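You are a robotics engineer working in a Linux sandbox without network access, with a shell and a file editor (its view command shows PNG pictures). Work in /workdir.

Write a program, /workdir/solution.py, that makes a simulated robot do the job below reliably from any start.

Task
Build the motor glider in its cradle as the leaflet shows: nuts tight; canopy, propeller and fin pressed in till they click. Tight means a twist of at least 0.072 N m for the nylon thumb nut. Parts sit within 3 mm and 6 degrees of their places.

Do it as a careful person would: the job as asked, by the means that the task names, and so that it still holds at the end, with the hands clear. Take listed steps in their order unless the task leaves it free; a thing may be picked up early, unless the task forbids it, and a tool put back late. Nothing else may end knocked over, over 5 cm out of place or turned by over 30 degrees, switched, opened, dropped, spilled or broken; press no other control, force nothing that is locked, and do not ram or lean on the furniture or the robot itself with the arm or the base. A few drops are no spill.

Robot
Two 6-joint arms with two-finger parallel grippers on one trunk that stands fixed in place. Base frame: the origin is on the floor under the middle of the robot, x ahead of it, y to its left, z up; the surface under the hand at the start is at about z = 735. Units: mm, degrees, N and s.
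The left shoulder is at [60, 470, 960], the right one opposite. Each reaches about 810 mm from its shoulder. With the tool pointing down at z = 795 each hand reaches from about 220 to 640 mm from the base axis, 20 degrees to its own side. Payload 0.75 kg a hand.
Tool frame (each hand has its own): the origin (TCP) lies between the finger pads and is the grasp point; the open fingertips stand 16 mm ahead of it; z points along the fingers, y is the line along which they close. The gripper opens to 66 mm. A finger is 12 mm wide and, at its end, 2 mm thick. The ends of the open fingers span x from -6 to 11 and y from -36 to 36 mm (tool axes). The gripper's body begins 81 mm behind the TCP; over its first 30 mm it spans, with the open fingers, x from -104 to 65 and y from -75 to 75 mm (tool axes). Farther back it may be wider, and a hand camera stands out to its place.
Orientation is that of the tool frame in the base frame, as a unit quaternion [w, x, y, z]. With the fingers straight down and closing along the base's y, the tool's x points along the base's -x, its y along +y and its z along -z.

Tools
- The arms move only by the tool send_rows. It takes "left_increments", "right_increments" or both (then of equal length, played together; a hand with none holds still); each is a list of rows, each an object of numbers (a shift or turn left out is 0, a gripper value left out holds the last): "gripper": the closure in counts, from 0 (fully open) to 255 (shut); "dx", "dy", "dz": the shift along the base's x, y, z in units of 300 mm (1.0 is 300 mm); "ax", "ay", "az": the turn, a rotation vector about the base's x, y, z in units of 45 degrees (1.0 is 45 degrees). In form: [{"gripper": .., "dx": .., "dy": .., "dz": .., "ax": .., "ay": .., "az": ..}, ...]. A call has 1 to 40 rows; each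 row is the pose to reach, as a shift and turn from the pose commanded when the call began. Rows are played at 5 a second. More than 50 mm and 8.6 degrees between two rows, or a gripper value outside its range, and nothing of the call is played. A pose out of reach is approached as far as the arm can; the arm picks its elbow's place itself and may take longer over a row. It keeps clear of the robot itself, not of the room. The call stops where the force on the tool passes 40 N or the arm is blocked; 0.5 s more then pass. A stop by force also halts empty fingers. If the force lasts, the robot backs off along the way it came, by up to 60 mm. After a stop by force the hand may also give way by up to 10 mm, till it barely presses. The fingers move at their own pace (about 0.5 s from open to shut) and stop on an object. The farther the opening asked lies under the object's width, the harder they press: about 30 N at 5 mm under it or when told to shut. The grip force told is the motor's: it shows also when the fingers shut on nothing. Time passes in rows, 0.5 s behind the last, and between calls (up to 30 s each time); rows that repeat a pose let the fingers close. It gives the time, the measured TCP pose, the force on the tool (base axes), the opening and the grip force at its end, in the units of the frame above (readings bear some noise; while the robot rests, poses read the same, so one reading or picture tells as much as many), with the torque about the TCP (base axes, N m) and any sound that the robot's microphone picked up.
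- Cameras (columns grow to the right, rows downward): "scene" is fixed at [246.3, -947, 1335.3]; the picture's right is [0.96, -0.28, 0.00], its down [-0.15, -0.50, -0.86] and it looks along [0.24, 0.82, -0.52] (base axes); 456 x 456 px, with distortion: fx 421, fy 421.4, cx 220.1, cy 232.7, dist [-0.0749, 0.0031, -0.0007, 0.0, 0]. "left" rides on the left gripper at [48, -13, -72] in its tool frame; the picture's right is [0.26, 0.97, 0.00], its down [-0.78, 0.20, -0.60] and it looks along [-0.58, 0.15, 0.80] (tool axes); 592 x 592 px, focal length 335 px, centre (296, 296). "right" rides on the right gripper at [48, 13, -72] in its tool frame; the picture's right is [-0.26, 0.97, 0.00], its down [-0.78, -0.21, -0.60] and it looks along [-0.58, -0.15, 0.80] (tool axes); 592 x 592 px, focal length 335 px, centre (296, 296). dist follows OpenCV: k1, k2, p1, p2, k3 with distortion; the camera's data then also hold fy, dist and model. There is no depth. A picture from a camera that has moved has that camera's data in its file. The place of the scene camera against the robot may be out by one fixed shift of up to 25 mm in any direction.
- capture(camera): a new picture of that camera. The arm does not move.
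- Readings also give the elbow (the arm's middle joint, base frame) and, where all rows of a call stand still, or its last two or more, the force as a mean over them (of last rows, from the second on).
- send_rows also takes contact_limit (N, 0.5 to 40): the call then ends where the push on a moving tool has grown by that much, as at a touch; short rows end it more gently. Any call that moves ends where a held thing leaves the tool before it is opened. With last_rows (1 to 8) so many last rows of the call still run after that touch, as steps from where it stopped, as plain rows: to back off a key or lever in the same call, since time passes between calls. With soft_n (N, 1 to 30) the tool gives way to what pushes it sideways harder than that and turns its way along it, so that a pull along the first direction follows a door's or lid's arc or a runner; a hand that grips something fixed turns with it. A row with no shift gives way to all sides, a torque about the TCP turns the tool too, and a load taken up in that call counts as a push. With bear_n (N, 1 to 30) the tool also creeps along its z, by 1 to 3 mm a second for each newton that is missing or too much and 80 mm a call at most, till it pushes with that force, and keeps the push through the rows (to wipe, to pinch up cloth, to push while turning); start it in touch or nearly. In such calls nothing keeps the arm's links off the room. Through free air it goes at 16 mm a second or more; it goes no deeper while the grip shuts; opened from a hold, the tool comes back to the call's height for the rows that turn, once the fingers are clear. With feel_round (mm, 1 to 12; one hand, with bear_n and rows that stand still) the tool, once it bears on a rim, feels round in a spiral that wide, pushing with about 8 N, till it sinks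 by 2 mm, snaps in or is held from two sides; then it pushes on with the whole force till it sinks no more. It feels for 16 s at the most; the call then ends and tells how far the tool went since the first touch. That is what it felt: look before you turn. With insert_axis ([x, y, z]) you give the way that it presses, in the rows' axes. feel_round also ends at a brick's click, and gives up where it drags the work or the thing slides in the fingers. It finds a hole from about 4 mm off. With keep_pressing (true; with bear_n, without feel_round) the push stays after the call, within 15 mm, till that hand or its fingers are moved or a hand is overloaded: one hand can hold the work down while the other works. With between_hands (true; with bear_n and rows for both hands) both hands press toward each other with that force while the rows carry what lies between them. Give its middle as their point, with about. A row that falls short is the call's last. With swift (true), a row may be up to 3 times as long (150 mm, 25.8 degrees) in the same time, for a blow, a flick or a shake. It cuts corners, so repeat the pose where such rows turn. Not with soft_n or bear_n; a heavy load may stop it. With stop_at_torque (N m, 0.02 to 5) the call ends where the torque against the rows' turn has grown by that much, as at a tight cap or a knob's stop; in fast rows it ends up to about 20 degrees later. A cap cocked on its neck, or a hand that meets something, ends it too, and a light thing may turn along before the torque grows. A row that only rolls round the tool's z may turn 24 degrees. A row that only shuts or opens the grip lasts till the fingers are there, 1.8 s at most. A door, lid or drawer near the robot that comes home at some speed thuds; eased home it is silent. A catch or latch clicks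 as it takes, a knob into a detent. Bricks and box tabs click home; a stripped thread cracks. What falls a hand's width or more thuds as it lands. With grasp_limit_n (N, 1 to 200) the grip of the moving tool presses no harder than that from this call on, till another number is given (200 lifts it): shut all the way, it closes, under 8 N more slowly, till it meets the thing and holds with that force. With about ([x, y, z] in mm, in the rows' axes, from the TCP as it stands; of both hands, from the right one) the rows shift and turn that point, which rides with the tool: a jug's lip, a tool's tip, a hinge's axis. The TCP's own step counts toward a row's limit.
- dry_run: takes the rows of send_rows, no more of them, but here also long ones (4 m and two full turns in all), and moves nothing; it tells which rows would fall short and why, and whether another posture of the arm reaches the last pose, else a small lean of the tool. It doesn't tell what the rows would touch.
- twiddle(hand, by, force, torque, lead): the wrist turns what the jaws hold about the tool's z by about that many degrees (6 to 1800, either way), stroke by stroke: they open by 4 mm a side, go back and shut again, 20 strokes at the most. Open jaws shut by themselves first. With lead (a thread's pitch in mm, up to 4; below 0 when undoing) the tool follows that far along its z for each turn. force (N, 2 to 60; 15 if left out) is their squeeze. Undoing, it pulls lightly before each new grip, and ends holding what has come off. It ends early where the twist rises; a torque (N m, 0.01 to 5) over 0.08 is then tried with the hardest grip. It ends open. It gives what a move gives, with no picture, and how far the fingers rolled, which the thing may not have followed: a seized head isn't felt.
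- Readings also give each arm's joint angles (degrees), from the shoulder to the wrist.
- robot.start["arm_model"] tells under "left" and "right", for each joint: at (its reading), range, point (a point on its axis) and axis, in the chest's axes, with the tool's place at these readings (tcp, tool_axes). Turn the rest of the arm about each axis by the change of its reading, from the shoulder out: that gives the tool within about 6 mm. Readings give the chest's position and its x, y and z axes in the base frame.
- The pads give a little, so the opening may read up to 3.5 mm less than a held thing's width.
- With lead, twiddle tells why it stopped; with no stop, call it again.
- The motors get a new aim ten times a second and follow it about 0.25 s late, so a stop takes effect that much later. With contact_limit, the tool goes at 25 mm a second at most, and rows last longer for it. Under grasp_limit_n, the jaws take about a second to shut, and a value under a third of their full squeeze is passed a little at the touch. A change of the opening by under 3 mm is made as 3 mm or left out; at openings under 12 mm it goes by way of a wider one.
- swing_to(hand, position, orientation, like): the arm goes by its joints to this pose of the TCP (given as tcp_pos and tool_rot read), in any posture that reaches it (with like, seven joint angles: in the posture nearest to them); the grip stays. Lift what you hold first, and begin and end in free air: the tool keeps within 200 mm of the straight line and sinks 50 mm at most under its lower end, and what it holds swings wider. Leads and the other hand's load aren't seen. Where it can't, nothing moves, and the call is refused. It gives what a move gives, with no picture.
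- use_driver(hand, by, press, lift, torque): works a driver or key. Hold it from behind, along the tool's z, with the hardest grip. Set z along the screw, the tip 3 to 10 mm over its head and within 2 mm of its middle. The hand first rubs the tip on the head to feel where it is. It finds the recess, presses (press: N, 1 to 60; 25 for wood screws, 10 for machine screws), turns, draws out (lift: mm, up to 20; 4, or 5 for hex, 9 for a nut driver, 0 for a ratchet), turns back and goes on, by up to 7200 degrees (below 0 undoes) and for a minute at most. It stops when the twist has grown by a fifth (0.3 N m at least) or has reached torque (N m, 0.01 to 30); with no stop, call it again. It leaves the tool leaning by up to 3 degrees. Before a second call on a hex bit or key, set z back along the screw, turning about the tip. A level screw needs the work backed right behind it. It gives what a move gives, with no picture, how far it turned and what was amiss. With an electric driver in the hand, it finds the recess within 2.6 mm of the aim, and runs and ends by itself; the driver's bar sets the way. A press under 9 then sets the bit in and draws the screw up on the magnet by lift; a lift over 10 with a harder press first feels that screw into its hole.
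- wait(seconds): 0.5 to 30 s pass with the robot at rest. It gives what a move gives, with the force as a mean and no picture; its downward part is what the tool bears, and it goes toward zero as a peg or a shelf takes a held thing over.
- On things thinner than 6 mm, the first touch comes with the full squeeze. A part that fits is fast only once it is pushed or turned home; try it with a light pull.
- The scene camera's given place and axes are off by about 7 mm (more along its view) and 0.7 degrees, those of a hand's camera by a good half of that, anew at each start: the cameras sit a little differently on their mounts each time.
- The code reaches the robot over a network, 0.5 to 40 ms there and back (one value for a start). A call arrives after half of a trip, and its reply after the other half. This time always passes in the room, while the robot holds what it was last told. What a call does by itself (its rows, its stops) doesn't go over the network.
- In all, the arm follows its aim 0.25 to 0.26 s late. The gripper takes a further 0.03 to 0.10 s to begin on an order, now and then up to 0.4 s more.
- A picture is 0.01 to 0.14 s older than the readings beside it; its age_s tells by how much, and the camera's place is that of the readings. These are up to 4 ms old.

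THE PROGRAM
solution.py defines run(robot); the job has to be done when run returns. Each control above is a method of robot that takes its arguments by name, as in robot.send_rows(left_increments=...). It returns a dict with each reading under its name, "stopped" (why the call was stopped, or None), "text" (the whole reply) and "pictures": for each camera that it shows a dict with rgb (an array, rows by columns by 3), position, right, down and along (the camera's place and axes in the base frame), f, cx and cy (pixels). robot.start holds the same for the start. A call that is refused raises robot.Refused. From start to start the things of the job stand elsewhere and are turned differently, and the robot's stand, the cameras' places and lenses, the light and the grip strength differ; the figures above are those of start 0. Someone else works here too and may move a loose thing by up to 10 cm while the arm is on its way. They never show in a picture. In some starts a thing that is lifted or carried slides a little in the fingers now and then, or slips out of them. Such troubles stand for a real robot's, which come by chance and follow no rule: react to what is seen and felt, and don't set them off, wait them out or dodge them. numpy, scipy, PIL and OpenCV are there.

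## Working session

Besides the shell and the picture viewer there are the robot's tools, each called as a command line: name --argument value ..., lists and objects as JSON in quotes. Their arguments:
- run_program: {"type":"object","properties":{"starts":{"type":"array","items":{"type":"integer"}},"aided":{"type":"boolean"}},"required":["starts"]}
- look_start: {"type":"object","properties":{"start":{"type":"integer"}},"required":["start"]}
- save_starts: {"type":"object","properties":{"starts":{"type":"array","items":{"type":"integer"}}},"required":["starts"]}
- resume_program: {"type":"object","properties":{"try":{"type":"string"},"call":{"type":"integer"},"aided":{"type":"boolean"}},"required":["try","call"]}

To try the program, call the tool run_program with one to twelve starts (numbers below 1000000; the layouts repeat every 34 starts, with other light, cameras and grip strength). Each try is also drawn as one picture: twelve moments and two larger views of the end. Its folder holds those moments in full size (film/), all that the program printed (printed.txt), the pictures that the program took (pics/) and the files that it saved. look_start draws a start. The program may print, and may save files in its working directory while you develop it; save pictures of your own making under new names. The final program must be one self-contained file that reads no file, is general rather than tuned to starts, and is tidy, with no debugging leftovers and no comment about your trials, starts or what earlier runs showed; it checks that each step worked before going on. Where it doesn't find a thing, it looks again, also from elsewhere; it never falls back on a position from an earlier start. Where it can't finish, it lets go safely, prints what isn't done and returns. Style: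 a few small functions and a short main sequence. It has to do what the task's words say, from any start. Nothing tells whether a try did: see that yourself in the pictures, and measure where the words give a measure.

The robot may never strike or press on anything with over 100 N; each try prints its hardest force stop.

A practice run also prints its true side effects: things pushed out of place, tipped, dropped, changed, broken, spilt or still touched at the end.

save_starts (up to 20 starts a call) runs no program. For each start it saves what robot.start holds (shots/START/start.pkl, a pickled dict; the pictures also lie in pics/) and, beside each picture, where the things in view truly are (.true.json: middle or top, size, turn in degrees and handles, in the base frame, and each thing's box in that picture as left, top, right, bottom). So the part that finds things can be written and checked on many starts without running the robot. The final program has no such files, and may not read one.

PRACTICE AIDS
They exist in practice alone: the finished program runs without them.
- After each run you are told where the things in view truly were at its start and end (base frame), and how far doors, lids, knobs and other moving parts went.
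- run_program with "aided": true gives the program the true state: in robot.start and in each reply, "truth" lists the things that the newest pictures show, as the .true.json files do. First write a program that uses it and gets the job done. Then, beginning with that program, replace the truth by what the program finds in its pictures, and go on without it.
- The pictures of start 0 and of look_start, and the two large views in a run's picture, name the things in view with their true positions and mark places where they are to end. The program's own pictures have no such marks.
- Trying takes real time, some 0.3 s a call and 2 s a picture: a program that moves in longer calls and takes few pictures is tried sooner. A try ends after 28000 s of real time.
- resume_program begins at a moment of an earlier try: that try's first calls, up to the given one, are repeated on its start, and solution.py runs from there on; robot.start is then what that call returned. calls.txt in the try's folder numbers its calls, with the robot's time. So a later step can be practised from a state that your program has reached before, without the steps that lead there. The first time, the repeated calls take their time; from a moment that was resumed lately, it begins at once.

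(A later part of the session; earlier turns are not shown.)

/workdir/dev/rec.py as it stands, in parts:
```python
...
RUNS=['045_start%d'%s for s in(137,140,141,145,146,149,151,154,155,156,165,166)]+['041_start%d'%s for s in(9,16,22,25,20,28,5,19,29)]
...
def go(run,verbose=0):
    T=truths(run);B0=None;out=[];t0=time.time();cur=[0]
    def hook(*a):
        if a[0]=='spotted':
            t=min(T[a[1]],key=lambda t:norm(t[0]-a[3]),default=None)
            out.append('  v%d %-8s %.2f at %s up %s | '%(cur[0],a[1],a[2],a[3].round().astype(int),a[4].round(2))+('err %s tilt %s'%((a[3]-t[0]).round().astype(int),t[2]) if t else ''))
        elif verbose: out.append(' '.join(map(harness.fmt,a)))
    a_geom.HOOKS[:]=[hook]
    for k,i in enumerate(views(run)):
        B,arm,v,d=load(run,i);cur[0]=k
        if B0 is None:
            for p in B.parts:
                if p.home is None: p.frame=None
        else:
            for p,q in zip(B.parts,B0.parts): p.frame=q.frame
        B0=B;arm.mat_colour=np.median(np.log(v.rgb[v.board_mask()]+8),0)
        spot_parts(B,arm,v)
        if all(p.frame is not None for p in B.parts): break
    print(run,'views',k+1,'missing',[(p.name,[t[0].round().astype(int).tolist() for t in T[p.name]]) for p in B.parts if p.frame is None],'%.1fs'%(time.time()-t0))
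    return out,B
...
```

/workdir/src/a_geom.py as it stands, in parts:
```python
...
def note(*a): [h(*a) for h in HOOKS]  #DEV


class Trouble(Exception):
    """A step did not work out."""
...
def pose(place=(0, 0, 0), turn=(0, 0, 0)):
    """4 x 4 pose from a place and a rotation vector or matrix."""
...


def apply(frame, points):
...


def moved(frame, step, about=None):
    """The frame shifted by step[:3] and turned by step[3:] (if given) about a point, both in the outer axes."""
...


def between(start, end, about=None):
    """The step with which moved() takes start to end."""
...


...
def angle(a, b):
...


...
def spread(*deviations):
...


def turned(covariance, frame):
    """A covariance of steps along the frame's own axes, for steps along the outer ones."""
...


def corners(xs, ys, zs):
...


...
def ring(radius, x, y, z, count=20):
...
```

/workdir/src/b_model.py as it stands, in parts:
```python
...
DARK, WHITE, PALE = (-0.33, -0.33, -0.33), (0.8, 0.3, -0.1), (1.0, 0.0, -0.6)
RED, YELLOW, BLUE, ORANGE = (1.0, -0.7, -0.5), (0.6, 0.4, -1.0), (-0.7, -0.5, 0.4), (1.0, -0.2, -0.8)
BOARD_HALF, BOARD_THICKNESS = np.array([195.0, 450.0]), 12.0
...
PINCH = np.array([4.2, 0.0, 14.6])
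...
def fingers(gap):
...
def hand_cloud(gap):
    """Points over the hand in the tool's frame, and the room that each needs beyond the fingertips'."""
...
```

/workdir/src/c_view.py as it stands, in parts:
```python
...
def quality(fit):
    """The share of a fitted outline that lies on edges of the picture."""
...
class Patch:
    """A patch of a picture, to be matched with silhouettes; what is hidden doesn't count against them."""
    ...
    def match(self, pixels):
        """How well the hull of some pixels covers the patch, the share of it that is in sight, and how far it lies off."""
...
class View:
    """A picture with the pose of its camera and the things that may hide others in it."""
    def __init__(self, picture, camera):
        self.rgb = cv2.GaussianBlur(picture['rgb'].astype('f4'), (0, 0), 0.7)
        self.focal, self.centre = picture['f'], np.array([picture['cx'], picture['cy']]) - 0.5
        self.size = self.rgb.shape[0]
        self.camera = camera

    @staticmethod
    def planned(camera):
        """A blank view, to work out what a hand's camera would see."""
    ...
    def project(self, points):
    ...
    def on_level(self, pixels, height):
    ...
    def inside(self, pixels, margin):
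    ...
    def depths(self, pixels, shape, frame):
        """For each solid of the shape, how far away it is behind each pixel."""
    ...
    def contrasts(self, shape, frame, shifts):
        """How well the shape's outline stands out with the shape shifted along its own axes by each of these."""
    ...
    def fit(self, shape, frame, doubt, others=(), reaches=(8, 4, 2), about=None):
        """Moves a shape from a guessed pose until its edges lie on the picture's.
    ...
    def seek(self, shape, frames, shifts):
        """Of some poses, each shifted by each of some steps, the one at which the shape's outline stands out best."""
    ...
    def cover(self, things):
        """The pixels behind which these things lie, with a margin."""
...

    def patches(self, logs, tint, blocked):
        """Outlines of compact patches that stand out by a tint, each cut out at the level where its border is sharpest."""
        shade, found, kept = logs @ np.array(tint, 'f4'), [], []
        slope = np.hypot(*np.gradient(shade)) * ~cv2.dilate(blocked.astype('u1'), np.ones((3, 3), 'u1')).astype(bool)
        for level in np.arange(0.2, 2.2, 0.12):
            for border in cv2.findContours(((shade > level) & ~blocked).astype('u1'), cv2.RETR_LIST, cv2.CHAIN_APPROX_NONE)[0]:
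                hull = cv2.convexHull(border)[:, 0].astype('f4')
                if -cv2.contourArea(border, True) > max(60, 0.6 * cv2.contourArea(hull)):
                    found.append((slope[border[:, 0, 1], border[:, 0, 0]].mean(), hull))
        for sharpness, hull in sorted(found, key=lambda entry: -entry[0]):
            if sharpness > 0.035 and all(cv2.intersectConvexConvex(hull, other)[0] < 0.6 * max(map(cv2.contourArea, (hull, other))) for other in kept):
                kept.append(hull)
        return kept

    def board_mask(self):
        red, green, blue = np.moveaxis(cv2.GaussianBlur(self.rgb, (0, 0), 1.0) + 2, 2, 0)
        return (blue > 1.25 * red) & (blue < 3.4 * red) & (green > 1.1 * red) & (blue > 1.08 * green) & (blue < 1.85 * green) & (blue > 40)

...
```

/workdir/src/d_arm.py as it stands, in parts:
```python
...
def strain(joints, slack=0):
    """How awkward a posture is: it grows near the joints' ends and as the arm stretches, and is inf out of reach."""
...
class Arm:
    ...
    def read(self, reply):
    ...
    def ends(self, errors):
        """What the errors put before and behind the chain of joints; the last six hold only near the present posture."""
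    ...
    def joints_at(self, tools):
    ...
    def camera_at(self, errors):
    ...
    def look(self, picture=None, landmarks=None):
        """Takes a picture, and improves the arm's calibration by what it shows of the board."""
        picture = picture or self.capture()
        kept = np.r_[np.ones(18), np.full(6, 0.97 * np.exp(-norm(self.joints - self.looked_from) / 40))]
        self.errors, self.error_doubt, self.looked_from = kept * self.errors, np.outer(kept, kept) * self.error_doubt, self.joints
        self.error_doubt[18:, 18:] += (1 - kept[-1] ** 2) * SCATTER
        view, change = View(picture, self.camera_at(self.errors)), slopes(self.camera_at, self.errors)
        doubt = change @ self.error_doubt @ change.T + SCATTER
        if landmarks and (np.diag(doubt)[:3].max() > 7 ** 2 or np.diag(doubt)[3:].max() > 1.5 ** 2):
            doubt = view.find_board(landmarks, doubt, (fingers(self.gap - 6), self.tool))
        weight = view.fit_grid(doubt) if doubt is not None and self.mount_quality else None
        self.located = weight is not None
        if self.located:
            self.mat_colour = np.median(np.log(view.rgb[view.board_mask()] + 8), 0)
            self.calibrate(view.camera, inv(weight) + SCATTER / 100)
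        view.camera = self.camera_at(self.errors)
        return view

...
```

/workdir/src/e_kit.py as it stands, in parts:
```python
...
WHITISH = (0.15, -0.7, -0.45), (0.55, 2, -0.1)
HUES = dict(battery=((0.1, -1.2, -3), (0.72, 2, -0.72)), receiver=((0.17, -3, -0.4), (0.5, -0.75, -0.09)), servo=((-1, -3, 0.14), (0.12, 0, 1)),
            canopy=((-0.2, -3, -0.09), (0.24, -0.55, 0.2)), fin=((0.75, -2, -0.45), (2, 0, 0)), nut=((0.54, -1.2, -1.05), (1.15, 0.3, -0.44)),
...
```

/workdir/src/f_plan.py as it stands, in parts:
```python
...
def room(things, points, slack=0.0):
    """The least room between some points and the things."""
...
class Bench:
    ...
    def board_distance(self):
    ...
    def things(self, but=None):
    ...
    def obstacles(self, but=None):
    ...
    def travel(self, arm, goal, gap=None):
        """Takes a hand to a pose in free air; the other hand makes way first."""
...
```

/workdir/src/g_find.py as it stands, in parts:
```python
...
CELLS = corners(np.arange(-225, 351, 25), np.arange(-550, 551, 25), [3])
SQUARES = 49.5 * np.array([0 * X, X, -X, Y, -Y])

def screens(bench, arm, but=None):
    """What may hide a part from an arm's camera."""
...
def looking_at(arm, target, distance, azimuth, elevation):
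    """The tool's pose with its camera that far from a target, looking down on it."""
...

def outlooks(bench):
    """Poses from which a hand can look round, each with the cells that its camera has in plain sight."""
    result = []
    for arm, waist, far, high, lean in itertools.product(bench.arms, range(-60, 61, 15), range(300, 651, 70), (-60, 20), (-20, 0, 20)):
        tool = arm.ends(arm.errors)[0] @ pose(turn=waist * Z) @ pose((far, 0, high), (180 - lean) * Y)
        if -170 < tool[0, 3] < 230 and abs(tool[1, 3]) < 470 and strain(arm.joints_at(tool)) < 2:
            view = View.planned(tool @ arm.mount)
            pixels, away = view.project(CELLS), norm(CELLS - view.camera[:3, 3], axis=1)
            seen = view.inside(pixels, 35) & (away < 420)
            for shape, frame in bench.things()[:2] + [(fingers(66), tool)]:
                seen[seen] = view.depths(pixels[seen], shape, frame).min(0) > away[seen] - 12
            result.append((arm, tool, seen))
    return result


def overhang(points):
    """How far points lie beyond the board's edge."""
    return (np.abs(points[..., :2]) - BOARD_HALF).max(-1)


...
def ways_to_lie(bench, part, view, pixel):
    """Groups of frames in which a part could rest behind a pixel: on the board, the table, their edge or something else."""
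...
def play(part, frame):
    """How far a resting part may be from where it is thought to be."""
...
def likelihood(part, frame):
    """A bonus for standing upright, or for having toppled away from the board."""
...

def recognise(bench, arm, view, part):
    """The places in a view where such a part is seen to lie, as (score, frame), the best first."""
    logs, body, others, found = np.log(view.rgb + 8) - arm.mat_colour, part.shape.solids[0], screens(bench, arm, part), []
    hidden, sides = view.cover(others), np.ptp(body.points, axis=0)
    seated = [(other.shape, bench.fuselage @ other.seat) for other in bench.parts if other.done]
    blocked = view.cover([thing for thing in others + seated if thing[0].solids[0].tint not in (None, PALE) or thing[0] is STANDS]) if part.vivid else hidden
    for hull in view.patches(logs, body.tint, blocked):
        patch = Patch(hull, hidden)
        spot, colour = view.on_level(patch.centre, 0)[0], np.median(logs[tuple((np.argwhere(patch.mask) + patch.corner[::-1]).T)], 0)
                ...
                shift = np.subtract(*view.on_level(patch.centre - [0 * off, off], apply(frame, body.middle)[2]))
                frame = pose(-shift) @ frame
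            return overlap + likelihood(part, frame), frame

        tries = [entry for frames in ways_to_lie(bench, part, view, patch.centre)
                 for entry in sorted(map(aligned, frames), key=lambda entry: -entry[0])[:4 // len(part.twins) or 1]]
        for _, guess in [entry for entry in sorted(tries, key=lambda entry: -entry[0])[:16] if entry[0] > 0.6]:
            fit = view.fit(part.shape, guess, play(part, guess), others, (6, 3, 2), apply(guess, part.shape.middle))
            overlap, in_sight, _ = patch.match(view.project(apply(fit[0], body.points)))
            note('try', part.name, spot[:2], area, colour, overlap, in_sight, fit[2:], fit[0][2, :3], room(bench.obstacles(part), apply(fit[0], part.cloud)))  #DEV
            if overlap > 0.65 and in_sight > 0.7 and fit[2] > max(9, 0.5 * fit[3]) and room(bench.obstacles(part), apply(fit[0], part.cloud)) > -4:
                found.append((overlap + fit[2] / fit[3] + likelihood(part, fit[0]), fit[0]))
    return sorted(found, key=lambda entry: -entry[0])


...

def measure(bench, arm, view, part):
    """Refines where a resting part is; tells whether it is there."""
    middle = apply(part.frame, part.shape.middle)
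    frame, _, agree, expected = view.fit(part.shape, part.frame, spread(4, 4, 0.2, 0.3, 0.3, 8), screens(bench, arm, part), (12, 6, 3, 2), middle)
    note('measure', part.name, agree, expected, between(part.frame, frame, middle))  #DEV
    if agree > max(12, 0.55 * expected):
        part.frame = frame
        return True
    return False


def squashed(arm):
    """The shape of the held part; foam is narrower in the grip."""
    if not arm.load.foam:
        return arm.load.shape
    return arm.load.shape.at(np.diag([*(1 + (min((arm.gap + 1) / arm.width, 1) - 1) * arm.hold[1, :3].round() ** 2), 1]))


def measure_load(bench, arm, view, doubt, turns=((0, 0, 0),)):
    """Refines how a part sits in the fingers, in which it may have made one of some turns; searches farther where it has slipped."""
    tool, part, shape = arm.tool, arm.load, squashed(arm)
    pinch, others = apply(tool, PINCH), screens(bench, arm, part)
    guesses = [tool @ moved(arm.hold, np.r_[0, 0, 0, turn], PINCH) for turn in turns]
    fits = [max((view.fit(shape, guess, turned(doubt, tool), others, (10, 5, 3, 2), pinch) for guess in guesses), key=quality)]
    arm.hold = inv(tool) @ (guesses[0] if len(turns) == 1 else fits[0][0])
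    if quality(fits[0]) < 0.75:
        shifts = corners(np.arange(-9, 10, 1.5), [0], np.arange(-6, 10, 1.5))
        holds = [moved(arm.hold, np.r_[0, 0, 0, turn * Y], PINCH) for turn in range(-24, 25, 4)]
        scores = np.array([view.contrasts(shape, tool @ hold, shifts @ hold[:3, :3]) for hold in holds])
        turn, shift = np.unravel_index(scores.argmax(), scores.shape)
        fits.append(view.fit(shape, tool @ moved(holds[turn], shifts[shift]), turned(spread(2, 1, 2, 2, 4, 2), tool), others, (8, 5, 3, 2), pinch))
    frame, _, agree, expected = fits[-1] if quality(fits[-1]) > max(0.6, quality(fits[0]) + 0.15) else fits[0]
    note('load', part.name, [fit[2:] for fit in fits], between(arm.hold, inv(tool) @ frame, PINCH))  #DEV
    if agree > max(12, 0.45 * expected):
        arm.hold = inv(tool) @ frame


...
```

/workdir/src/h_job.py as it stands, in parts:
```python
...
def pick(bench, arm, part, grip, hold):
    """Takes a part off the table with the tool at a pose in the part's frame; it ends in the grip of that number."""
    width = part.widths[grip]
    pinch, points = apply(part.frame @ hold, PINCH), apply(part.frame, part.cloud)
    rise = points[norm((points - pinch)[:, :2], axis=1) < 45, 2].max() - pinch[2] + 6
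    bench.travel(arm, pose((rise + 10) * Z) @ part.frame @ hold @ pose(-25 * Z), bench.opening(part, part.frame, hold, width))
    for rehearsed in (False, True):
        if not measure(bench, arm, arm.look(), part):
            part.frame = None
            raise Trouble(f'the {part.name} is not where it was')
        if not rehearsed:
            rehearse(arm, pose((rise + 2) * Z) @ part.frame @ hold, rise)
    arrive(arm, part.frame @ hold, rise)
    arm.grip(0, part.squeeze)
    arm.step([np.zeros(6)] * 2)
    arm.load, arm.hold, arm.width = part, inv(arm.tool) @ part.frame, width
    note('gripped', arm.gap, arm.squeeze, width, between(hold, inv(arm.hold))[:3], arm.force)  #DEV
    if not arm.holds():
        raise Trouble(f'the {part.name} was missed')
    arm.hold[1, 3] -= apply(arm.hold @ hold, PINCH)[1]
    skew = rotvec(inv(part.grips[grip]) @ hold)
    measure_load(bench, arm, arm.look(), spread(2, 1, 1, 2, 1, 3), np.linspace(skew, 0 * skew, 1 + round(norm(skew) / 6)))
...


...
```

```bash
cd /workdir; python - <<'E'
import re
p='src/b_model.py';s=open(p).read()
s=s.replace("(-0.7, -0.5, 0.4), (1.0, -0.2, -0.8)","(0.9, -3.0, 1.9), (1.0, -0.2, -0.8)")
open(p,'w').write(s)
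p='src/e_kit.py';s=open(p).read()
s=s.replace("receiver=((0.17, -3, -0.4), (0.5, -0.75, -0.09)), servo=((-1, -3, 0.14), (0.12, 0, 1))","receiver=((0, -3, -0.4), (0.5, -0.45, 0.04)), servo=((-1, -3, 0.06), (0.25, 0.3, 1))")
open(p,'w').write(s)
p='src/c_view.py';s=open(p).read()
a=s.index('    def patches(');b=s.index('    def board_mask')
s=s[:a]+'''    def patches(self, shade, blocked, bridge):
        """Outlines of compact patches in a map, bridging gaps that wide, each cut out at the level where its border is sharpest."""
        shade, found, kept = cv2.morphologyEx(np.where(blocked, 0, shade), cv2.MORPH_CLOSE, cv2.getStructuringElement(2, (bridge, bridge))), [], []
        slope = np.hypot(*np.gradient(shade)) * (cv2.dilate(blocked.astype('u1'), np.ones((3, 3), 'u1')) == 0)
        for level in np.arange(0.2, 2.2, 0.1):
            for border in cv2.findContours((shade > level).astype('u1'), cv2.RETR_LIST, cv2.CHAIN_APPROX_NONE)[0]:
                hull = cv2.convexHull(border)[:, 0].astype('f4')
                if -cv2.contourArea(border, True) > max(40, 0.6 * cv2.contourArea(hull)):
                    found.append((slope[border[:, 0, 1], border[:, 0, 0]].mean(), hull))
        for sharpness, hull in sorted(found, key=lambda entry: -entry[0]):
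            if sharpness > 0.03 and all(cv2.intersectConvexConvex(hull, other)[0] < 0.6 * max(map(cv2.contourArea, (hull, other))) for other in kept):
                kept.append(hull)
        return kept

'''+s[b:]
s=s.replace("        self.camera = camera\n","        self.camera, self.hand = camera, None\n",1)
open(p,'w').write(s)
p='src/d_arm.py';s=open(p).read()
s=s.replace("        view.camera = self.camera_at(self.errors)\n","        view.camera, view.hand = self.camera_at(self.errors), self.hand\n")
open(p,'w').write(s)

p='src/g_find.py';s=open(p).read()
a=s.index('def recognise(');b=s.index('def measure(')
s=s[:a]+'''def sightings(bench, arm, view, part):
    """The patches of a view that have a part's colour and about its size, each with where it lies."""
    logs, body, others = np.log(view.rgb + 8) - arm.mat_colour, part.shape.solids[0], screens(bench, arm, part)
    hidden, sides, pulled = view.cover(others), np.ptp(body.points, axis=0), bench.board_home[0] - bench.board_distance()
    built_in = [(other.shape, bench.fuselage @ other.seat) for other in bench.parts if other.done]
    blocked = view.cover([thing for thing in others + built_in if thing[0].solids[0].tint not in (None, PALE)]) if part.vivid else hidden
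    for hull in view.patches(logs @ np.array(body.tint, 'f4'), blocked, 17 if part.name == 'servo' else 3):
        patch = Patch(hull, hidden)
        spot, colour = view.on_level(patch.centre, 8)[0], np.median(logs[tuple((np.argwhere(patch.mask) + patch.corner[::-1]).T)], 0)
        colour[::2] -= colour[1]
        area = patch.mask.sum() * (apply(inv(view.camera), spot)[2] / view.focal) ** 2 / sides.prod()
        on_table = overhang(spot) < 12 or (-185 < spot[0] - pulled < 310 and abs(spot[1]) < 600)
        if on_table and 0.25 / sides.max() < area < 3 * norm(1 / sides) and np.all((colour > part.hue[0]) & (colour < part.hue[1])):
            yield patch, spot


def recognise(bench, arm, view, part, patch, earlier=()):
    """How well a patch is explained by a part, in this view and earlier ones; the best frame for it; and whether that is certain."""
    body, others, found = part.shape.solids[0], screens(bench, arm, part), [(0, None, False)]

    def aligned(frame):
        for _ in range(2):
            overlap, _, off = patch.match(view.project(apply(frame, body.points)))
            frame = pose(np.subtract(*view.on_level(patch.centre - [off, 0 * off], apply(frame, body.middle)[2]))) @ frame
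        return overlap + likelihood(part, frame), frame

    tries = [entry for frames in ways_to_lie(bench, part, view, patch.centre)
             for entry in sorted(map(aligned, frames), key=lambda entry: -entry[0])[:4 // len(part.twins) or 1]]
    for _, guess in [entry for entry in sorted(tries, key=lambda entry: -entry[0])[:20] if entry[0] > 0.6]:
        middle = apply(guess, part.shape.middle)
        frame, _, agree, expected = view.fit(part.shape, guess, play(part, guess), others, (6, 3, 2), middle)
        overlap, in_sight, _ = patch.match(view.project(apply(frame, body.points)))
        if overlap > 0.6 and agree > max(9, 0.4 * expected) and room(bench.obstacles(part), apply(frame, part.cloud)) > -4:
            checks = [other.fit(part.shape, frame, spread(0.4, 0.4, 0.1, 0.1, 0.1, 0.5), bench.things(part) + [other.hand], (3, 2), middle)[2:]
                      for other in earlier if other.inside(other.project(middle), 0) and angle(middle - other.camera[:3, 3], middle - view.camera[:3, 3]) > 10]
            agreed, checked = np.sum([(0, 0)] + checks, 0)
            share, near = (agree + agreed) / (expected + checked + 5), norm(middle - view.camera[:3, 3]) < 150 + 2 * body.radius
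            sure = in_sight > 0.75 and overlap > 0.65 and (agree > 0.7 * expected and near or share > 0.65 and agreed > 15)
            note('try', part.name, middle, frame[2, :3], overlap, in_sight, agree, expected, agreed, checked)  #DEV
            found.append((0.5 * overlap + share + likelihood(part, frame), frame, sure))
    return max(found, key=lambda entry: entry[0])


def spot_parts(bench, arm, view, earlier):
    """Looks in a view for the parts whose places are not known, the bigger ones first; gives the hints that want a closer look."""
    hints = []
    for part in sorted(bench.parts, key=lambda part: -np.prod(part.shape.high - part.shape.low)):
        if part.frame is None and not (part.home is not None and measure(bench, arm, view, part, part.home)):
            found = [(*recognise(bench, arm, view, part, patch, earlier), spot) for patch, spot in sightings(bench, arm, view, part)]
            for score, frame, sure, spot in sorted(found, key=lambda entry: -entry[0]):
                note('spotted' if sure and part.frame is None else 'hint', part.name, score, spot if frame is None else apply(frame, part.shape.middle), Z if frame is None else frame[2, :3])  #DEV
                if sure and part.frame is None:
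                    part.frame = frame
                hints.append((score, part, spot))
    return hints


def vantage(bench, part, spot, earlier):
    """An arm and a pose for a close look at a spot, from another side than the earlier views."""
    radius, choices = part.shape.solids[0].radius, []
    around = np.r_[ring(min(radius, 50) + 6, *spot, 8), 4 * [spot]]
    for arm, azimuth, elevation, more in itertools.product(bench.arms, range(-120, 121, 30), (45, 58, 72, 86, 100), (0, 50, 110)):
        tool = looking_at(arm, spot, 135 + 2 * min(radius, 80) + more, azimuth, elevation)
        fresh = min([25] + [angle(spot - view.camera[:3, 3], spot - apply(tool, arm.mount[:3, 3])) for view in earlier])
        choices.append((strain(arm.joints_at(tool)) + more / 25 + abs(elevation - 58) / 20 - fresh / 8, arm, tool))
    rated = []
    for cost, arm, tool in sorted(choices, key=lambda choice: choice[0])[:40]:
        if cost < np.inf and room(bench.obstacles(), apply(tool, hand_cloud(66)[0])) > 20 and apply(tool, PINCH)[2] > 50:
            view = View.planned(tool @ arm.mount)
            rated.append((cost + 0.7 * np.sum(~in_sight(bench, view, tool, around)), arm, tool))
    return min(rated, key=lambda choice: choice[0])[1:] if rated else None


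def search(bench, wanted):
    """Looks round until these parts are found, first near where they were last, and takes a close look at whatever may be one."""
    hope = np.where(overhang(CELLS) < 40, 1.0, 0.2)
    for part in wanted:
        if part.lost_at is not None:
            hope += 20 * (norm((CELLS - part.lost_at)[:, :2], axis=1) < 120)
    choices, views, hints, tried, surveys = outlooks(bench), [], [], [], 0
    while any(part.frame is None for part in wanted):
        if len(views) == 36:
            raise Trouble(f"not found: {', '.join(part.name for part in wanted if part.frame is None)}")
        missing, lying = [part.name for part in wanted if part.frame is None], bench.things()[2:]
        hints = [(score - 0.6 * sum(name == part.name and norm(spot - old) < 30 for name, old in tried), part, spot)
                 for score, part, spot in hints if part.name in missing and (not lying or room(lying, spot[None]) > 3)] + [(-9, None, None)]
        score, part, spot = max(hints, key=lambda hint: hint[0])
        if score > max(1.6 - 0.35 * surveys, -0.1):
            tried.append((part.name, spot))
            place = vantage(bench, part, spot, views)
        else:
            arm, tool, seen = choices.pop(np.argmax([hope @ seen for _, _, seen in choices]))
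            place, hope, surveys = (arm, tool), hope * np.where(seen, 0.1, 1), surveys + 1
        if place:
            bench.travel(*place, 66)
            views.append(place[0].look())
            hints += spot_parts(bench, place[0], views[-1], views[:-1])


'''+s[b:]
# hints keep their own score; the penalty for tried spots is applied when choosing
s=s.replace('''        hints = [(score - 0.6 * sum(name == part.name and norm(spot - old) < 30 for name, old in tried), part, spot)
                 for score, part, spot in hints if part.name in missing and (not lying or room(lying, spot[None]) > 3)] + [(-9, None, None)]
        score, part, spot = max(hints, key=lambda hint: hint[0])
''','''        rated = [(score - 0.6 * sum(name == part.name and norm(spot - old) < 30 for name, old in tried), part, spot)
                 for score, part, spot in hints if part.name in missing and (not lying or room(lying, spot[None]) > 3)]
        score, part, spot = max(rated, key=lambda hint: hint[0], default=(-1, None, None))
''')
a=s.index('def outlooks(');b=s.index('def overhang(')
s=s[:a]+'''def in_sight(bench, view, tool, points):
    """Which points a hand's camera would see past the fingers, the stands and the glider."""
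    pixels, away = view.project(points), norm(points - view.camera[:3, 3], axis=1)
    seen = view.inside(pixels, 35) & (away < 420)
    for shape, frame in bench.things()[:2] + [(OPEN_HAND, tool)]:
        seen[seen] = view.depths(pixels[seen], shape, frame).min(0) > away[seen] - 12
    return seen


def outlooks(bench):
    """Poses from which a hand can look round, each with the cells that its camera has in plain sight."""
    result = []
    for arm, waist, far, lean, roll in itertools.product(bench.arms, range(-60, 61, 15), range(300, 651, 70), (-30, -10, 10), (-60, 0, 60)):
        tool = arm.ends(arm.errors)[0] @ pose(turn=waist * Z) @ pose((far, 0, -20), (180 - lean) * Y) @ pose(turn=roll * Z)
        if -170 < tool[0, 3] < 230 and abs(tool[1, 3]) < 470 and strain(arm.joints_at(tool)) < 2:
            result.append((arm, tool, in_sight(bench, View.planned(tool @ arm.mount), tool, CELLS)))
    return result


'''+s[b:]
a=s.index('def measure(');b=s.index('def squashed(')
s=s[:a]+'''def measure(bench, arm, view, part, guess):
    """Refines where a resting part is from a guess; tells whether it is there."""
    middle, others = apply(guess, part.shape.middle), screens(bench, arm, part)
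    fits = [view.fit(part.shape, guess, play(part, guess), others, (12, 6, 3, 2), middle)]
    if quality(fits[0]) < 0.75:
        turns = [turn * (guess[:3, 1] if part.home is not None else Z) for turn in range(-16, 17, 4)]
        start = view.seek(part.shape, [moved(guess, np.r_[0, 0, 0, turn], middle) for turn in turns], corners(*2 * [np.arange(-12, 13, 1.5)], [0]))
        fits.append(view.fit(part.shape, start, play(part, guess), others, (6, 3, 2), middle))
    frame, _, agree, expected = max(fits, key=quality)
    note('measure', part.name, [fit[2:] for fit in fits], between(guess, frame, middle))  #DEV
    if agree > max(15, 0.6 * expected):
        part.frame = frame
        return True
    return False


'''+s[b:]
s=s.replace('''        shifts = corners(np.arange(-9, 10, 1.5), [0], np.arange(-6, 10, 1.5))
        holds = [moved(arm.hold, np.r_[0, 0, 0, turn * Y], PINCH) for turn in range(-24, 25, 4)]
        scores = np.array([view.contrasts(shape, tool @ hold, shifts @ hold[:3, :3]) for hold in holds])
        turn, shift = np.unravel_index(scores.argmax(), scores.shape)
        fits.append(view.fit(shape, tool @ moved(holds[turn], shifts[shift]), turned(spread(2, 1, 2, 2, 4, 2), tool), others, (8, 5, 3, 2), pinch))
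''','''        frames = [tool @ moved(arm.hold, np.r_[0, 0, 0, turn * Y], PINCH) for turn in range(-24, 25, 4)]
        start = view.seek(shape, frames, corners(np.arange(-9, 10, 1.5), [0], np.arange(-6, 10, 1.5)) @ tool[:3, :3].T)
        fits.append(view.fit(shape, start, turned(spread(2, 1, 2, 2, 4, 2), tool), others, (8, 5, 3, 2), pinch))
''')
s=s.replace("SQUARES = ","OPEN_HAND = fingers(66)\nSQUARES = ",1)
s=s.replace("overlap, in_sight, _ = patch","overlap, shown, _ = patch").replace("sure = in_sight > 0.75","sure = shown > 0.75").replace("overlap, in_sight, agree","overlap, shown, agree")
open(p,'w').write(s)
p='src/h_job.py';s=open(p).read()
s=s.replace("measure(bench, arm, arm.look(), part):","measure(bench, arm, arm.look(), part, part.frame):")
open(p,'w').write(s)
p='dev/rec.py';s=open(p).read()
s=s.replace("        spot_parts(B,arm,v)\n","        v.hand=arm.hand;B.board_home=B.board_home if np.ndim(B.board_home) else np.array([B.board_home,0,0]);spot_parts(B,arm,v,V);V.append(v)\n").replace("cur=[0]","cur=[0];V=[]")
s=s.replace("        elif verbose:","""        elif a[0]=='hint' and not verbose:
            t=min(T[a[1]],key=lambda t:norm(t[0]-a[3]),default=None)
            H.append((a[1],round(a[2],1),t is not None and norm(t[0]-a[3])<30))
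        elif verbose:""").replace("V=[]","V=[];H=[]").replace("'%.1fs'%(time.time()-t0))","'%.1fs'%(time.time()-t0),'true hints',' '.join('%s%.1f'%(n[0],s) for n,s,t in H if t),'false',' '.join('%s%.1f'%(n[0],s) for n,s,t in H if not t and s>0),sum(1 for n,s,t in H if not t and s==0))")
s=s.replace("[(p.name,[t[0].round().astype(int).tolist() for t in T[p.name]]) for p in B.parts if p.frame is None]","[p.name for p in B.parts if p.frame is None]").replace(">2 or",">4 or").replace("<1.6","<1.1")
open(p,'w').write(s)
E
cd dev; (python rec.py $(python -c "from rec import RUNS;print(*RUNS[:11])") > /tmp/a.txt &  python rec.py $(python -c "from rec import RUNS;print(*RUNS[11:])") > /tmp/b.txt; wait); cat /tmp/a.txt /tmp/b.txt | cut -c1-250
```

```text
045_start137 views 7 missing ['receiver', 'nut', 'nut'] 21.9s true hints s1.5 s1.0 s0.0 s1.5 s1.0 s0.0 n1.1 n1.0 n1.1 n1.0 c1.0 b1.3 b0.0 b0.0 n1.3 n0.0 n1.3 n0.0 s1.3 s0.0 s0.0 s1.3 c0.0 b1.3 s0.0 s0.0 false s0.8 s0.8 r1.2 52
045_start140 views 7 missing ['receiver', 'nut', 'nut'] 22.2s true hints s1.5 s1.3 s0.0 s1.5 s1.3 s0.0 c1.4 b1.5 b0.0 b0.0 r1.3 c0.0 s1.3 s1.3 s0.0 s0.0 s0.0 c0.0 r1.0 r0.9 r0.0 r0.0 b1.4 r0.8 r0.0 n0.0 n0.0 false c0.8 c1.4 c0.8 r0.8 50
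045_start141 views 7 missing ['battery', 'receiver', 'servo', 'nut'] 19.4s true hints s1.5 s1.5 n1.4 n1.0 n0.0 n1.4 n1.0 n0.0 c1.5 c1.2 b1.2 b0.0 r1.3 r0.0 n1.4 n0.9 n1.4 n0.9 c0.0 s0.8 s0.8 s1.3 s0.0 s0.0 s1.3 s0.0 n0.0 r1.3 r0.0 n1.4 n0.9 false c1.
045_start145 views 7 missing ['battery', 'receiver'] 19.3s true hints s1.5 s1.5 s0.8 s0.8 s0.0 s1.5 s1.5 s0.8 s0.8 s0.0 c1.5 c1.0 b1.3 b0.0 n1.4 n0.0 n1.4 n0.0 c0.0 c0.0 s0.0 s0.0 s0.0 s0.0 n0.0 r1.3 r0.0 s1.4 s0.0 s0.0 n1.3 n0.0 n0.9 r1.1 r0.0 r0.0 
045_start146 views 7 missing ['battery', 'receiver', 'servo', 'nut'] 17.3s true hints s1.3 s1.3 n1.4 n0.0 n1.4 n0.0 c1.5 b1.3 b0.0 b0.0 c1.5 c0.0 s0.7 r1.3 r1.0 r0.0 s1.2 s0.0 n1.0 n0.0 false n0.9 n0.9 c1.2 r0.8 n0.6 n0.6 34
045_start149 views 7 missing ['servo', 'nut', 'nut'] 18.8s true hints s1.5 s0.0 s1.5 s0.0 c1.5 c0.0 c0.0 c0.0 r1.3 r0.0 r0.0 b0.0 r0.0 r0.0 c0.0 c0.0 r1.1 r0.0 n1.4 n0.0 n1.4 n0.0 s1.5 s1.5 n1.3 n1.3 r0.0 false n0.8 n0.8 r0.8 c1.3 39
045_start151 views 7 missing ['receiver', 'servo'] 17.0s true hints s1.5 s1.4 s0.0 s1.5 s1.4 s0.0 n1.4 n0.9 n1.4 n0.9 c1.6 c0.0 c0.0 b1.5 b0.9 n1.3 n0.0 n1.3 n0.0 c0.0 c0.0 c0.0 s1.0 b0.0 n0.0 n0.0 n0.0 n0.0 n0.0 n0.0 n0.8 false r0.9 n1.0 n1.0 c0.9 c
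045_start154 views 7 missing ['receiver', 'nut', 'nut'] 19.6s true hints s1.3 s1.3 s1.3 s1.3 c1.0 b1.4 b0.0 b0.0 b0.0 n1.4 n1.2 n0.0 n0.0 n1.4 n1.2 n0.0 n0.0 c1.0 r1.1 r0.0 n1.3 n0.0 n1.3 n0.0 b0.8 b0.0 s0.8 s0.0 n0.0 n0.0 n0.0 n0.0 false  45
  v2 servo    1.31 at [ -66 -485   -5] up [ 0.99 -0.    0.15] | err [ 3 -1  0] tilt 81
045_start155 views 7 missing ['canopy', 'nut'] 19.0s true hints s1.5 s1.3 s0.0 s1.5 s1.3 s0.0 b1.5 b0.0 r1.4 n1.4 n0.0 n1.4 n0.0 s0.0 s0.0 r0.0 n0.0 n0.0 s1.4 s0.0 s0.0 s0.0 n1.1 c1.0 n1.3 n0.0 false c0.8 42
045_start156 views 7 missing ['receiver', 'canopy'] 20.5s true hints s1.4 s1.2 s0.0 s1.4 s1.2 s0.0 n1.3 n0.0 n1.3 n0.0 c1.5 c0.0 b1.4 b0.0 b0.0 b0.0 s1.1 s0.0 s0.0 s0.0 s0.0 s0.0 b1.1 n1.4 n0.0 n1.4 n0.0 n0.0 n0.0 r1.1 n0.9 n0.0 false r0.8 r0.8 33
  v4 nut      1.32 at [  90 -468   -4] up [0.14 0.99 0.  ] | err [0 0 1] tilt 90
045_start165 views 7 missing ['servo', 'nut'] 18.5s true hints s1.5 s1.5 n1.3 n0.0 n1.3 n0.0 c1.4 c0.0 b1.3 b0.0 b0.0 r1.4 r0.0 n1.4 n1.4 c0.0 c0.0 b1.2 b0.0 r0.0 r0.0 b0.0 s1.5 s0.9 s1.5 s0.9 false r0.8 31
  v2 canopy   1.30 at [ 98 464   9] up [ 0.31 -0.07  0.95] | err [ 0 -1  3] tilt 17
045_start166 views 7 missing ['battery', 'receiver', 'nut', 'nut'] 18.7s true hints s1.4 s0.9 s0.0 s1.4 s0.9 s0.0 c1.5 c0.8 c0.0 c0.0 b1.5 b0.0 c0.0 c0.0 c0.0 s1.5 s0.0 s1.5 s0.0 n1.2 n1.2 n1.2 n0.0 n0.0 n1.2 n0.0 n0.0 s0.7 s0.9 s0.0 false r0.7 c1.2 
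041_start9 views 8 missing [] 27.1s true hints s1.5 s1.5 s0.0 s0.0 s1.5 s1.5 s0.0 s0.0 n1.4 n0.8 n1.4 n0.8 c1.2 c0.0 b1.3 r1.4 n1.4 n0.0 n1.4 n0.0 s1.5 s0.0 n1.1 n0.0 n1.1 n0.0 n0.0 n0.0 r0.0 n1.4 n0.0 n0.0 n0.0 c1.4 c0.0 false r0.9 n0.9 n0.9 c1.2 c0
  v5 battery  1.40 at [ 55 495  -4] up [-1. -0. -0.] | err [ 4 -1  0] tilt 90
041_start16 views 8 missing ['servo', 'canopy'] 22.6s true hints s1.4 s1.4 n1.3 n0.0 n1.3 n0.0 c0.9 b1.4 r1.4 r0.0 s0.0 s1.4 s1.2 c1.2 c0.0 c0.0 r0.0 c1.1 b1.2 r1.1 r0.0 n1.2 n0.0 n1.2 n0.0 c0.8 n0.9 false r1.2 n0.7 n0.7 c0.6 58
  v5 battery  1.38 at [ -4 491  -4] up [-1.  0.  0.] | err [-2 -1  0] tilt 90
041_start22 views 8 missing ['battery', 'receiver', 'canopy'] 24.9s true hints c1.4 c0.0 c0.0 c0.0 c0.0 b1.5 b0.8 n1.4 n1.4 n0.0 n0.0 n1.4 n1.4 n0.0 n0.0 c1.0 c0.0 c0.0 c0.0 s1.3 s1.3 n0.0 n0.0 n0.0 n0.0 r1.2 s1.4 s0.0 s0.0 n1.0 n0.0 c0.7 n1.4 n1.1 c
041_start25 views 8 missing ['battery', 'receiver', 'servo', 'canopy'] 24.3s true hints b1.3 r1.3 r0.0 n1.4 n0.9 n0.0 n1.4 n0.9 n0.0 s1.5 s1.5 n1.4 n0.0 n1.4 n0.0 s1.5 s0.0 s1.5 s0.0 n0.9 n0.9 c1.3 c0.0 r1.0 n0.0 s1.4 s1.2 s0.7 s1.2 s0.7 n0.0 c1.4 fa
041_start20 views 8 missing ['receiver', 'canopy', 'nut'] 20.3s true hints s1.4 s1.1 s0.8 s0.0 s0.0 s1.4 s1.1 s0.8 s0.0 s0.0 n1.3 n0.9 n0.0 n1.3 n0.9 n0.0 r1.0 n1.4 n0.9 n1.4 n0.9 s0.0 n1.2 n0.7 n0.0 n1.2 n0.7 n0.0 b1.5 b0.0 b0.0 c1.1 c0.0 b0.0 r1.1 
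041_start28 views 8 missing ['servo', 'canopy', 'nut', 'nut'] 32.3s true hints s1.4 s0.0 s1.4 s0.0 n1.3 n1.1 n0.0 n1.3 n1.1 n0.0 c1.2 c0.0 c0.0 b1.5 b0.0 b0.0 r1.4 s1.5 s0.0 s0.0 s1.5 s0.0 b1.6 b0.7 b0.0 b0.0 r1.5 c1.1 r1.0 r1.0 n1.2 n0.0 n1.2 n0.0 c
041_start5 views 8 missing ['battery', 'servo', 'servo', 'nut'] 29.4s true hints s1.5 s0.0 s1.5 s0.0 n1.4 n0.8 n1.4 n0.8 c1.3 c0.0 c0.0 b1.3 r1.3 r0.0 n1.3 n0.0 n1.3 n0.0 s1.4 s0.0 s0.0 s0.0 s1.4 s0.0 s0.0 s0.0 c1.5 c0.0 c0.0 c1.4 c0.0 b0.0 b0.0 r0.8
041_start19 views 8 missing ['battery', 'canopy', 'nut'] 25.7s true hints s1.4 s1.3 s0.0 s1.4 s1.3 s0.0 b1.5 b0.8 r1.4 n1.4 n0.9 n1.4 n0.9 s1.4 s0.0 s0.0 s0.0 s0.0 s0.0 c0.9 r0.0 n1.5 n1.5 c1.2 r1.0 n0.0 n1.2 false n0.9 n0.9 r0.7 r0.9 r0.7 c0.7 c0.7 
041_start29 views 8 missing ['receiver', 'canopy', 'nut', 'nut'] 28.4s true hints s1.5 s0.0 s1.5 s0.0 n1.3 n0.8 n1.3 n0.8 b1.2 r1.4 r0.0 n1.4 n0.0 n1.4 n0.0 s1.4 s1.4 n1.3 n1.3 s0.0 c1.3 c0.0 c0.0 c0.0 r1.0 r0.0 c0.8 r1.4 r1.1 n1.4 n0.0 n1.4 n0.0 fal
```

```bash
cd /workdir; for s in 37 44 43; do echo "== $s"; W=190 dev/lg 044_start$s 400 | sed -n '/CHECKPOINT on/,$p' | grep -v TRUTH | cut -c1-150 | head -32; done
```

```text
== 37
95 v32 CHECKPOINT on9 95
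98 v33 glider 263 283 [ 0.58 0.34 -0.09 -0.09 -0.07 -0.18]
99 v33 rehearsed [ 4.48 -0.36 7.09 -0.82 -0.87 0.52]
100 v33 rehearsed [0.72 0.15 1. 0.15 0.2 0.01]
101 v33 arrived [-0.49 0.07 -0.13 -0.14 -0.17 0.02] [ 1.2 -0.4 1.7]
103 v33 strokes 14.80 3.30 [14.96 53.58 88.95] [ 1.3 -1.4 0.9] [ 0. -0.08 0.03]
104 v33 strokes 14.80 2.80 [14.45 52. 89.15] [ 5.6 -4. 2. ] [ 0.03 -0.07 0.04]
105 v33 strokes 15.00 3.40 [14.33 52.62 90.46] [ 3.2 -2.6 2. ] [ 0.08 -0.03 0. ]
106 v33 strokes 14.80 2.50 [14.89 52.9 89.85] [ 3.1 -2.5 3.6] [ 0.06 -0.01 0.02]
107 v33 strokes 14.80 2.90 [14.17 52.9 89.45] [ 1.7 -0.6 0.4] [-0.02 -0.01 0.04]
108 v33 strokes 14.80 2.20 [14.93 52.79 90.36] [ 1.7 -2.5 1.6] [0.11 0. 0.04]
109 v33 strokes 14.80 2.50 [14.11 53.01 88.75] [ 4.5 -3.3 2.5] [ 0.06 -0.05 0.02]
110 v33 strokes 14.80 2.90 [15.1 53.07 89.95] [ 3.4 -3.4 1.8] [0.03 0. 0.06]
111 v33 strokes 14.80 2.40 [13.55 52.97 89.26] [ 2. -0.7 0.5] [ 0.03 -0.05 0.03]
114 v33 twist [(0.03932083735394553), (0.05141541888404899)] 14.00 18.40
116 v33 !! stopped in row 8 (left hand): the held thing left the tool; the commanded pose is now the measured one {}
== 44
108 v35 CHECKPOINT on9 108
111 v36 glider 252 272 [ 0.35 0.51 0.04 -0.04 0. -0.09]
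112 v36 rehearsed [ 5.18 -0.23 6.09 -0.57 -0.67 0.21]
113 v36 rehearsed [ 0.93 -0.09 -0.01 -0.15 -0.11 0.11]
114 v36 arrived [-1.04 0.21 0.49 0.1 0.15 0.1 ] [ 0.7 -0.5 1.1]
116 v36 strokes 14.90 1.30 [14.54 53.2 90.49] [ 3.3 -3.2 3.7] [ 0.05 -0.11 0.02]
117 v36 strokes 14.90 2.80 [14.11 54.33 88.89] [ 4.7 -2.8 3.3] [ 0.07 -0.03 0.05]
118 v36 strokes 14.90 2.40 [14.57 53.6 89.48] [ 2.8 -1.7 0.6] [ 0.01 -0.01 0.04]
119 v36 strokes 14.90 2.80 [14.49 54.11 88.69] [ 3.8 -3.6 2.3] [ 0.05 -0.03 0.04]
120 v36 strokes 14.90 2.50 [14.21 54.24 88.79] [ 3.1 -2.4 1.4] [ 0.06 -0.02 0.06]
121 v36 strokes 14.90 2.40 [14.26 52.95 91.59] [ 3.6 -2.6 3.1] [ 0.03 -0.02 0.05]
122 v36 strokes 14.90 2.30 [14.36 52.94 88.98] [ 3.8 -3.7 1.8] [ 0.06 -0.06 0.06]
123 v36 strokes 14.90 2.60 [14.58 54.39 89.28] [ 2. -1.3 1.2] [ 0.01 -0.01 0.04]
124 v36 strokes 14.90 2.50 [14.67 53.61 89.89] [ 4.1 -3.3 2.7] [ 0.04 -0.02 0.02]
127 v36 twist [(0.04923782865140458), (0.05027726497195865)] 14.20 15.30
129 v36 strokes 15.50 4.10 [15.27 55.45 90.27] [ 2.3 -1.6 4. ] [ 0.02 -0.02 0.01]
132 v36 twist [(0.06701776094191961), (0.0407110542466739)] 13.50 12.90
134 v36 strokes 14.90 4.30 [14.59 56.74 89.75] [ 0. 1.1 -0.3] [0.06 0.02 0.02]
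137 v36 twist [(0.04772830141171842), (0.11915645529213048)] 13.90 13.60
139 v36 !! stopped in row 40 (left hand): the held thing left the tool; the commanded pose is now the measured one {}
139 v36 strokes 10.60 26.80 [16.23 61.65 91.66] [-2.5 2. 1.4] [-0.12 -0.02 0.01]
141 v36 TROUBLE the nut is not tight
141 v36 TROUBLE the nut is not tight
== 43
94 v31 CHECKPOINT on10 94
97 v32 glider 200 237 [-0.23 -0.74 0.14 -0.05 0.55 -0.18]
98 v32 rehearsed [ 0.21 0.9 4.33 0.55 -0.58 -0.29]
99 v32 rehearsed [ 1.03 0.35 3.71 0.06 -0.34 0.29]
100 v32 rehearsed [ 0.06 0.02 0.5 0.18 -0.01 -0.14]
101 v32 arrived [-0.73 -0.21 -1.24 -0.18 0.43 0. ] [ 0.2 -0.3 1.3]
103 v32 strokes 14.90 3.50 [13.7 4.76 90.2 ] [3.2 5.2 3.7] [-0.02 0. 0.05]
104 v32 strokes 15.20 5.10 [14.21 4.31 91.27] [3. 4.9 3.6] [-0.07 0.05 0.08]
105 v32 strokes 14.90 3.70 [13.82 3.78 91.44] [1.5 3.6 2.6] [-0.04 0.01 0.04]
106 v32 strokes 14.90 4.00 [13.34 4.47 89.97] [2.3 4.8 1.5] [-0.09 0.04 0.02]
107 v32 strokes 15.20 3.80 [14.04 3.99 91.77] [1.7 3.6 3. ] [-0.08 0.02 0.06]
108 v32 !! stopped in row 32 (right hand): the held thing left the tool; the commanded pose is now the measured one {}
109 v32 strokes 14.90 3.50 [14.72 5.12 93.35] [ 0.1 0.3 -1. ] [ 0.03 -0.07 0.06]
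110 v32 !! stopped in row 24 (right hand): the held thing left the tool; the commanded pose is now the measured one {}
```

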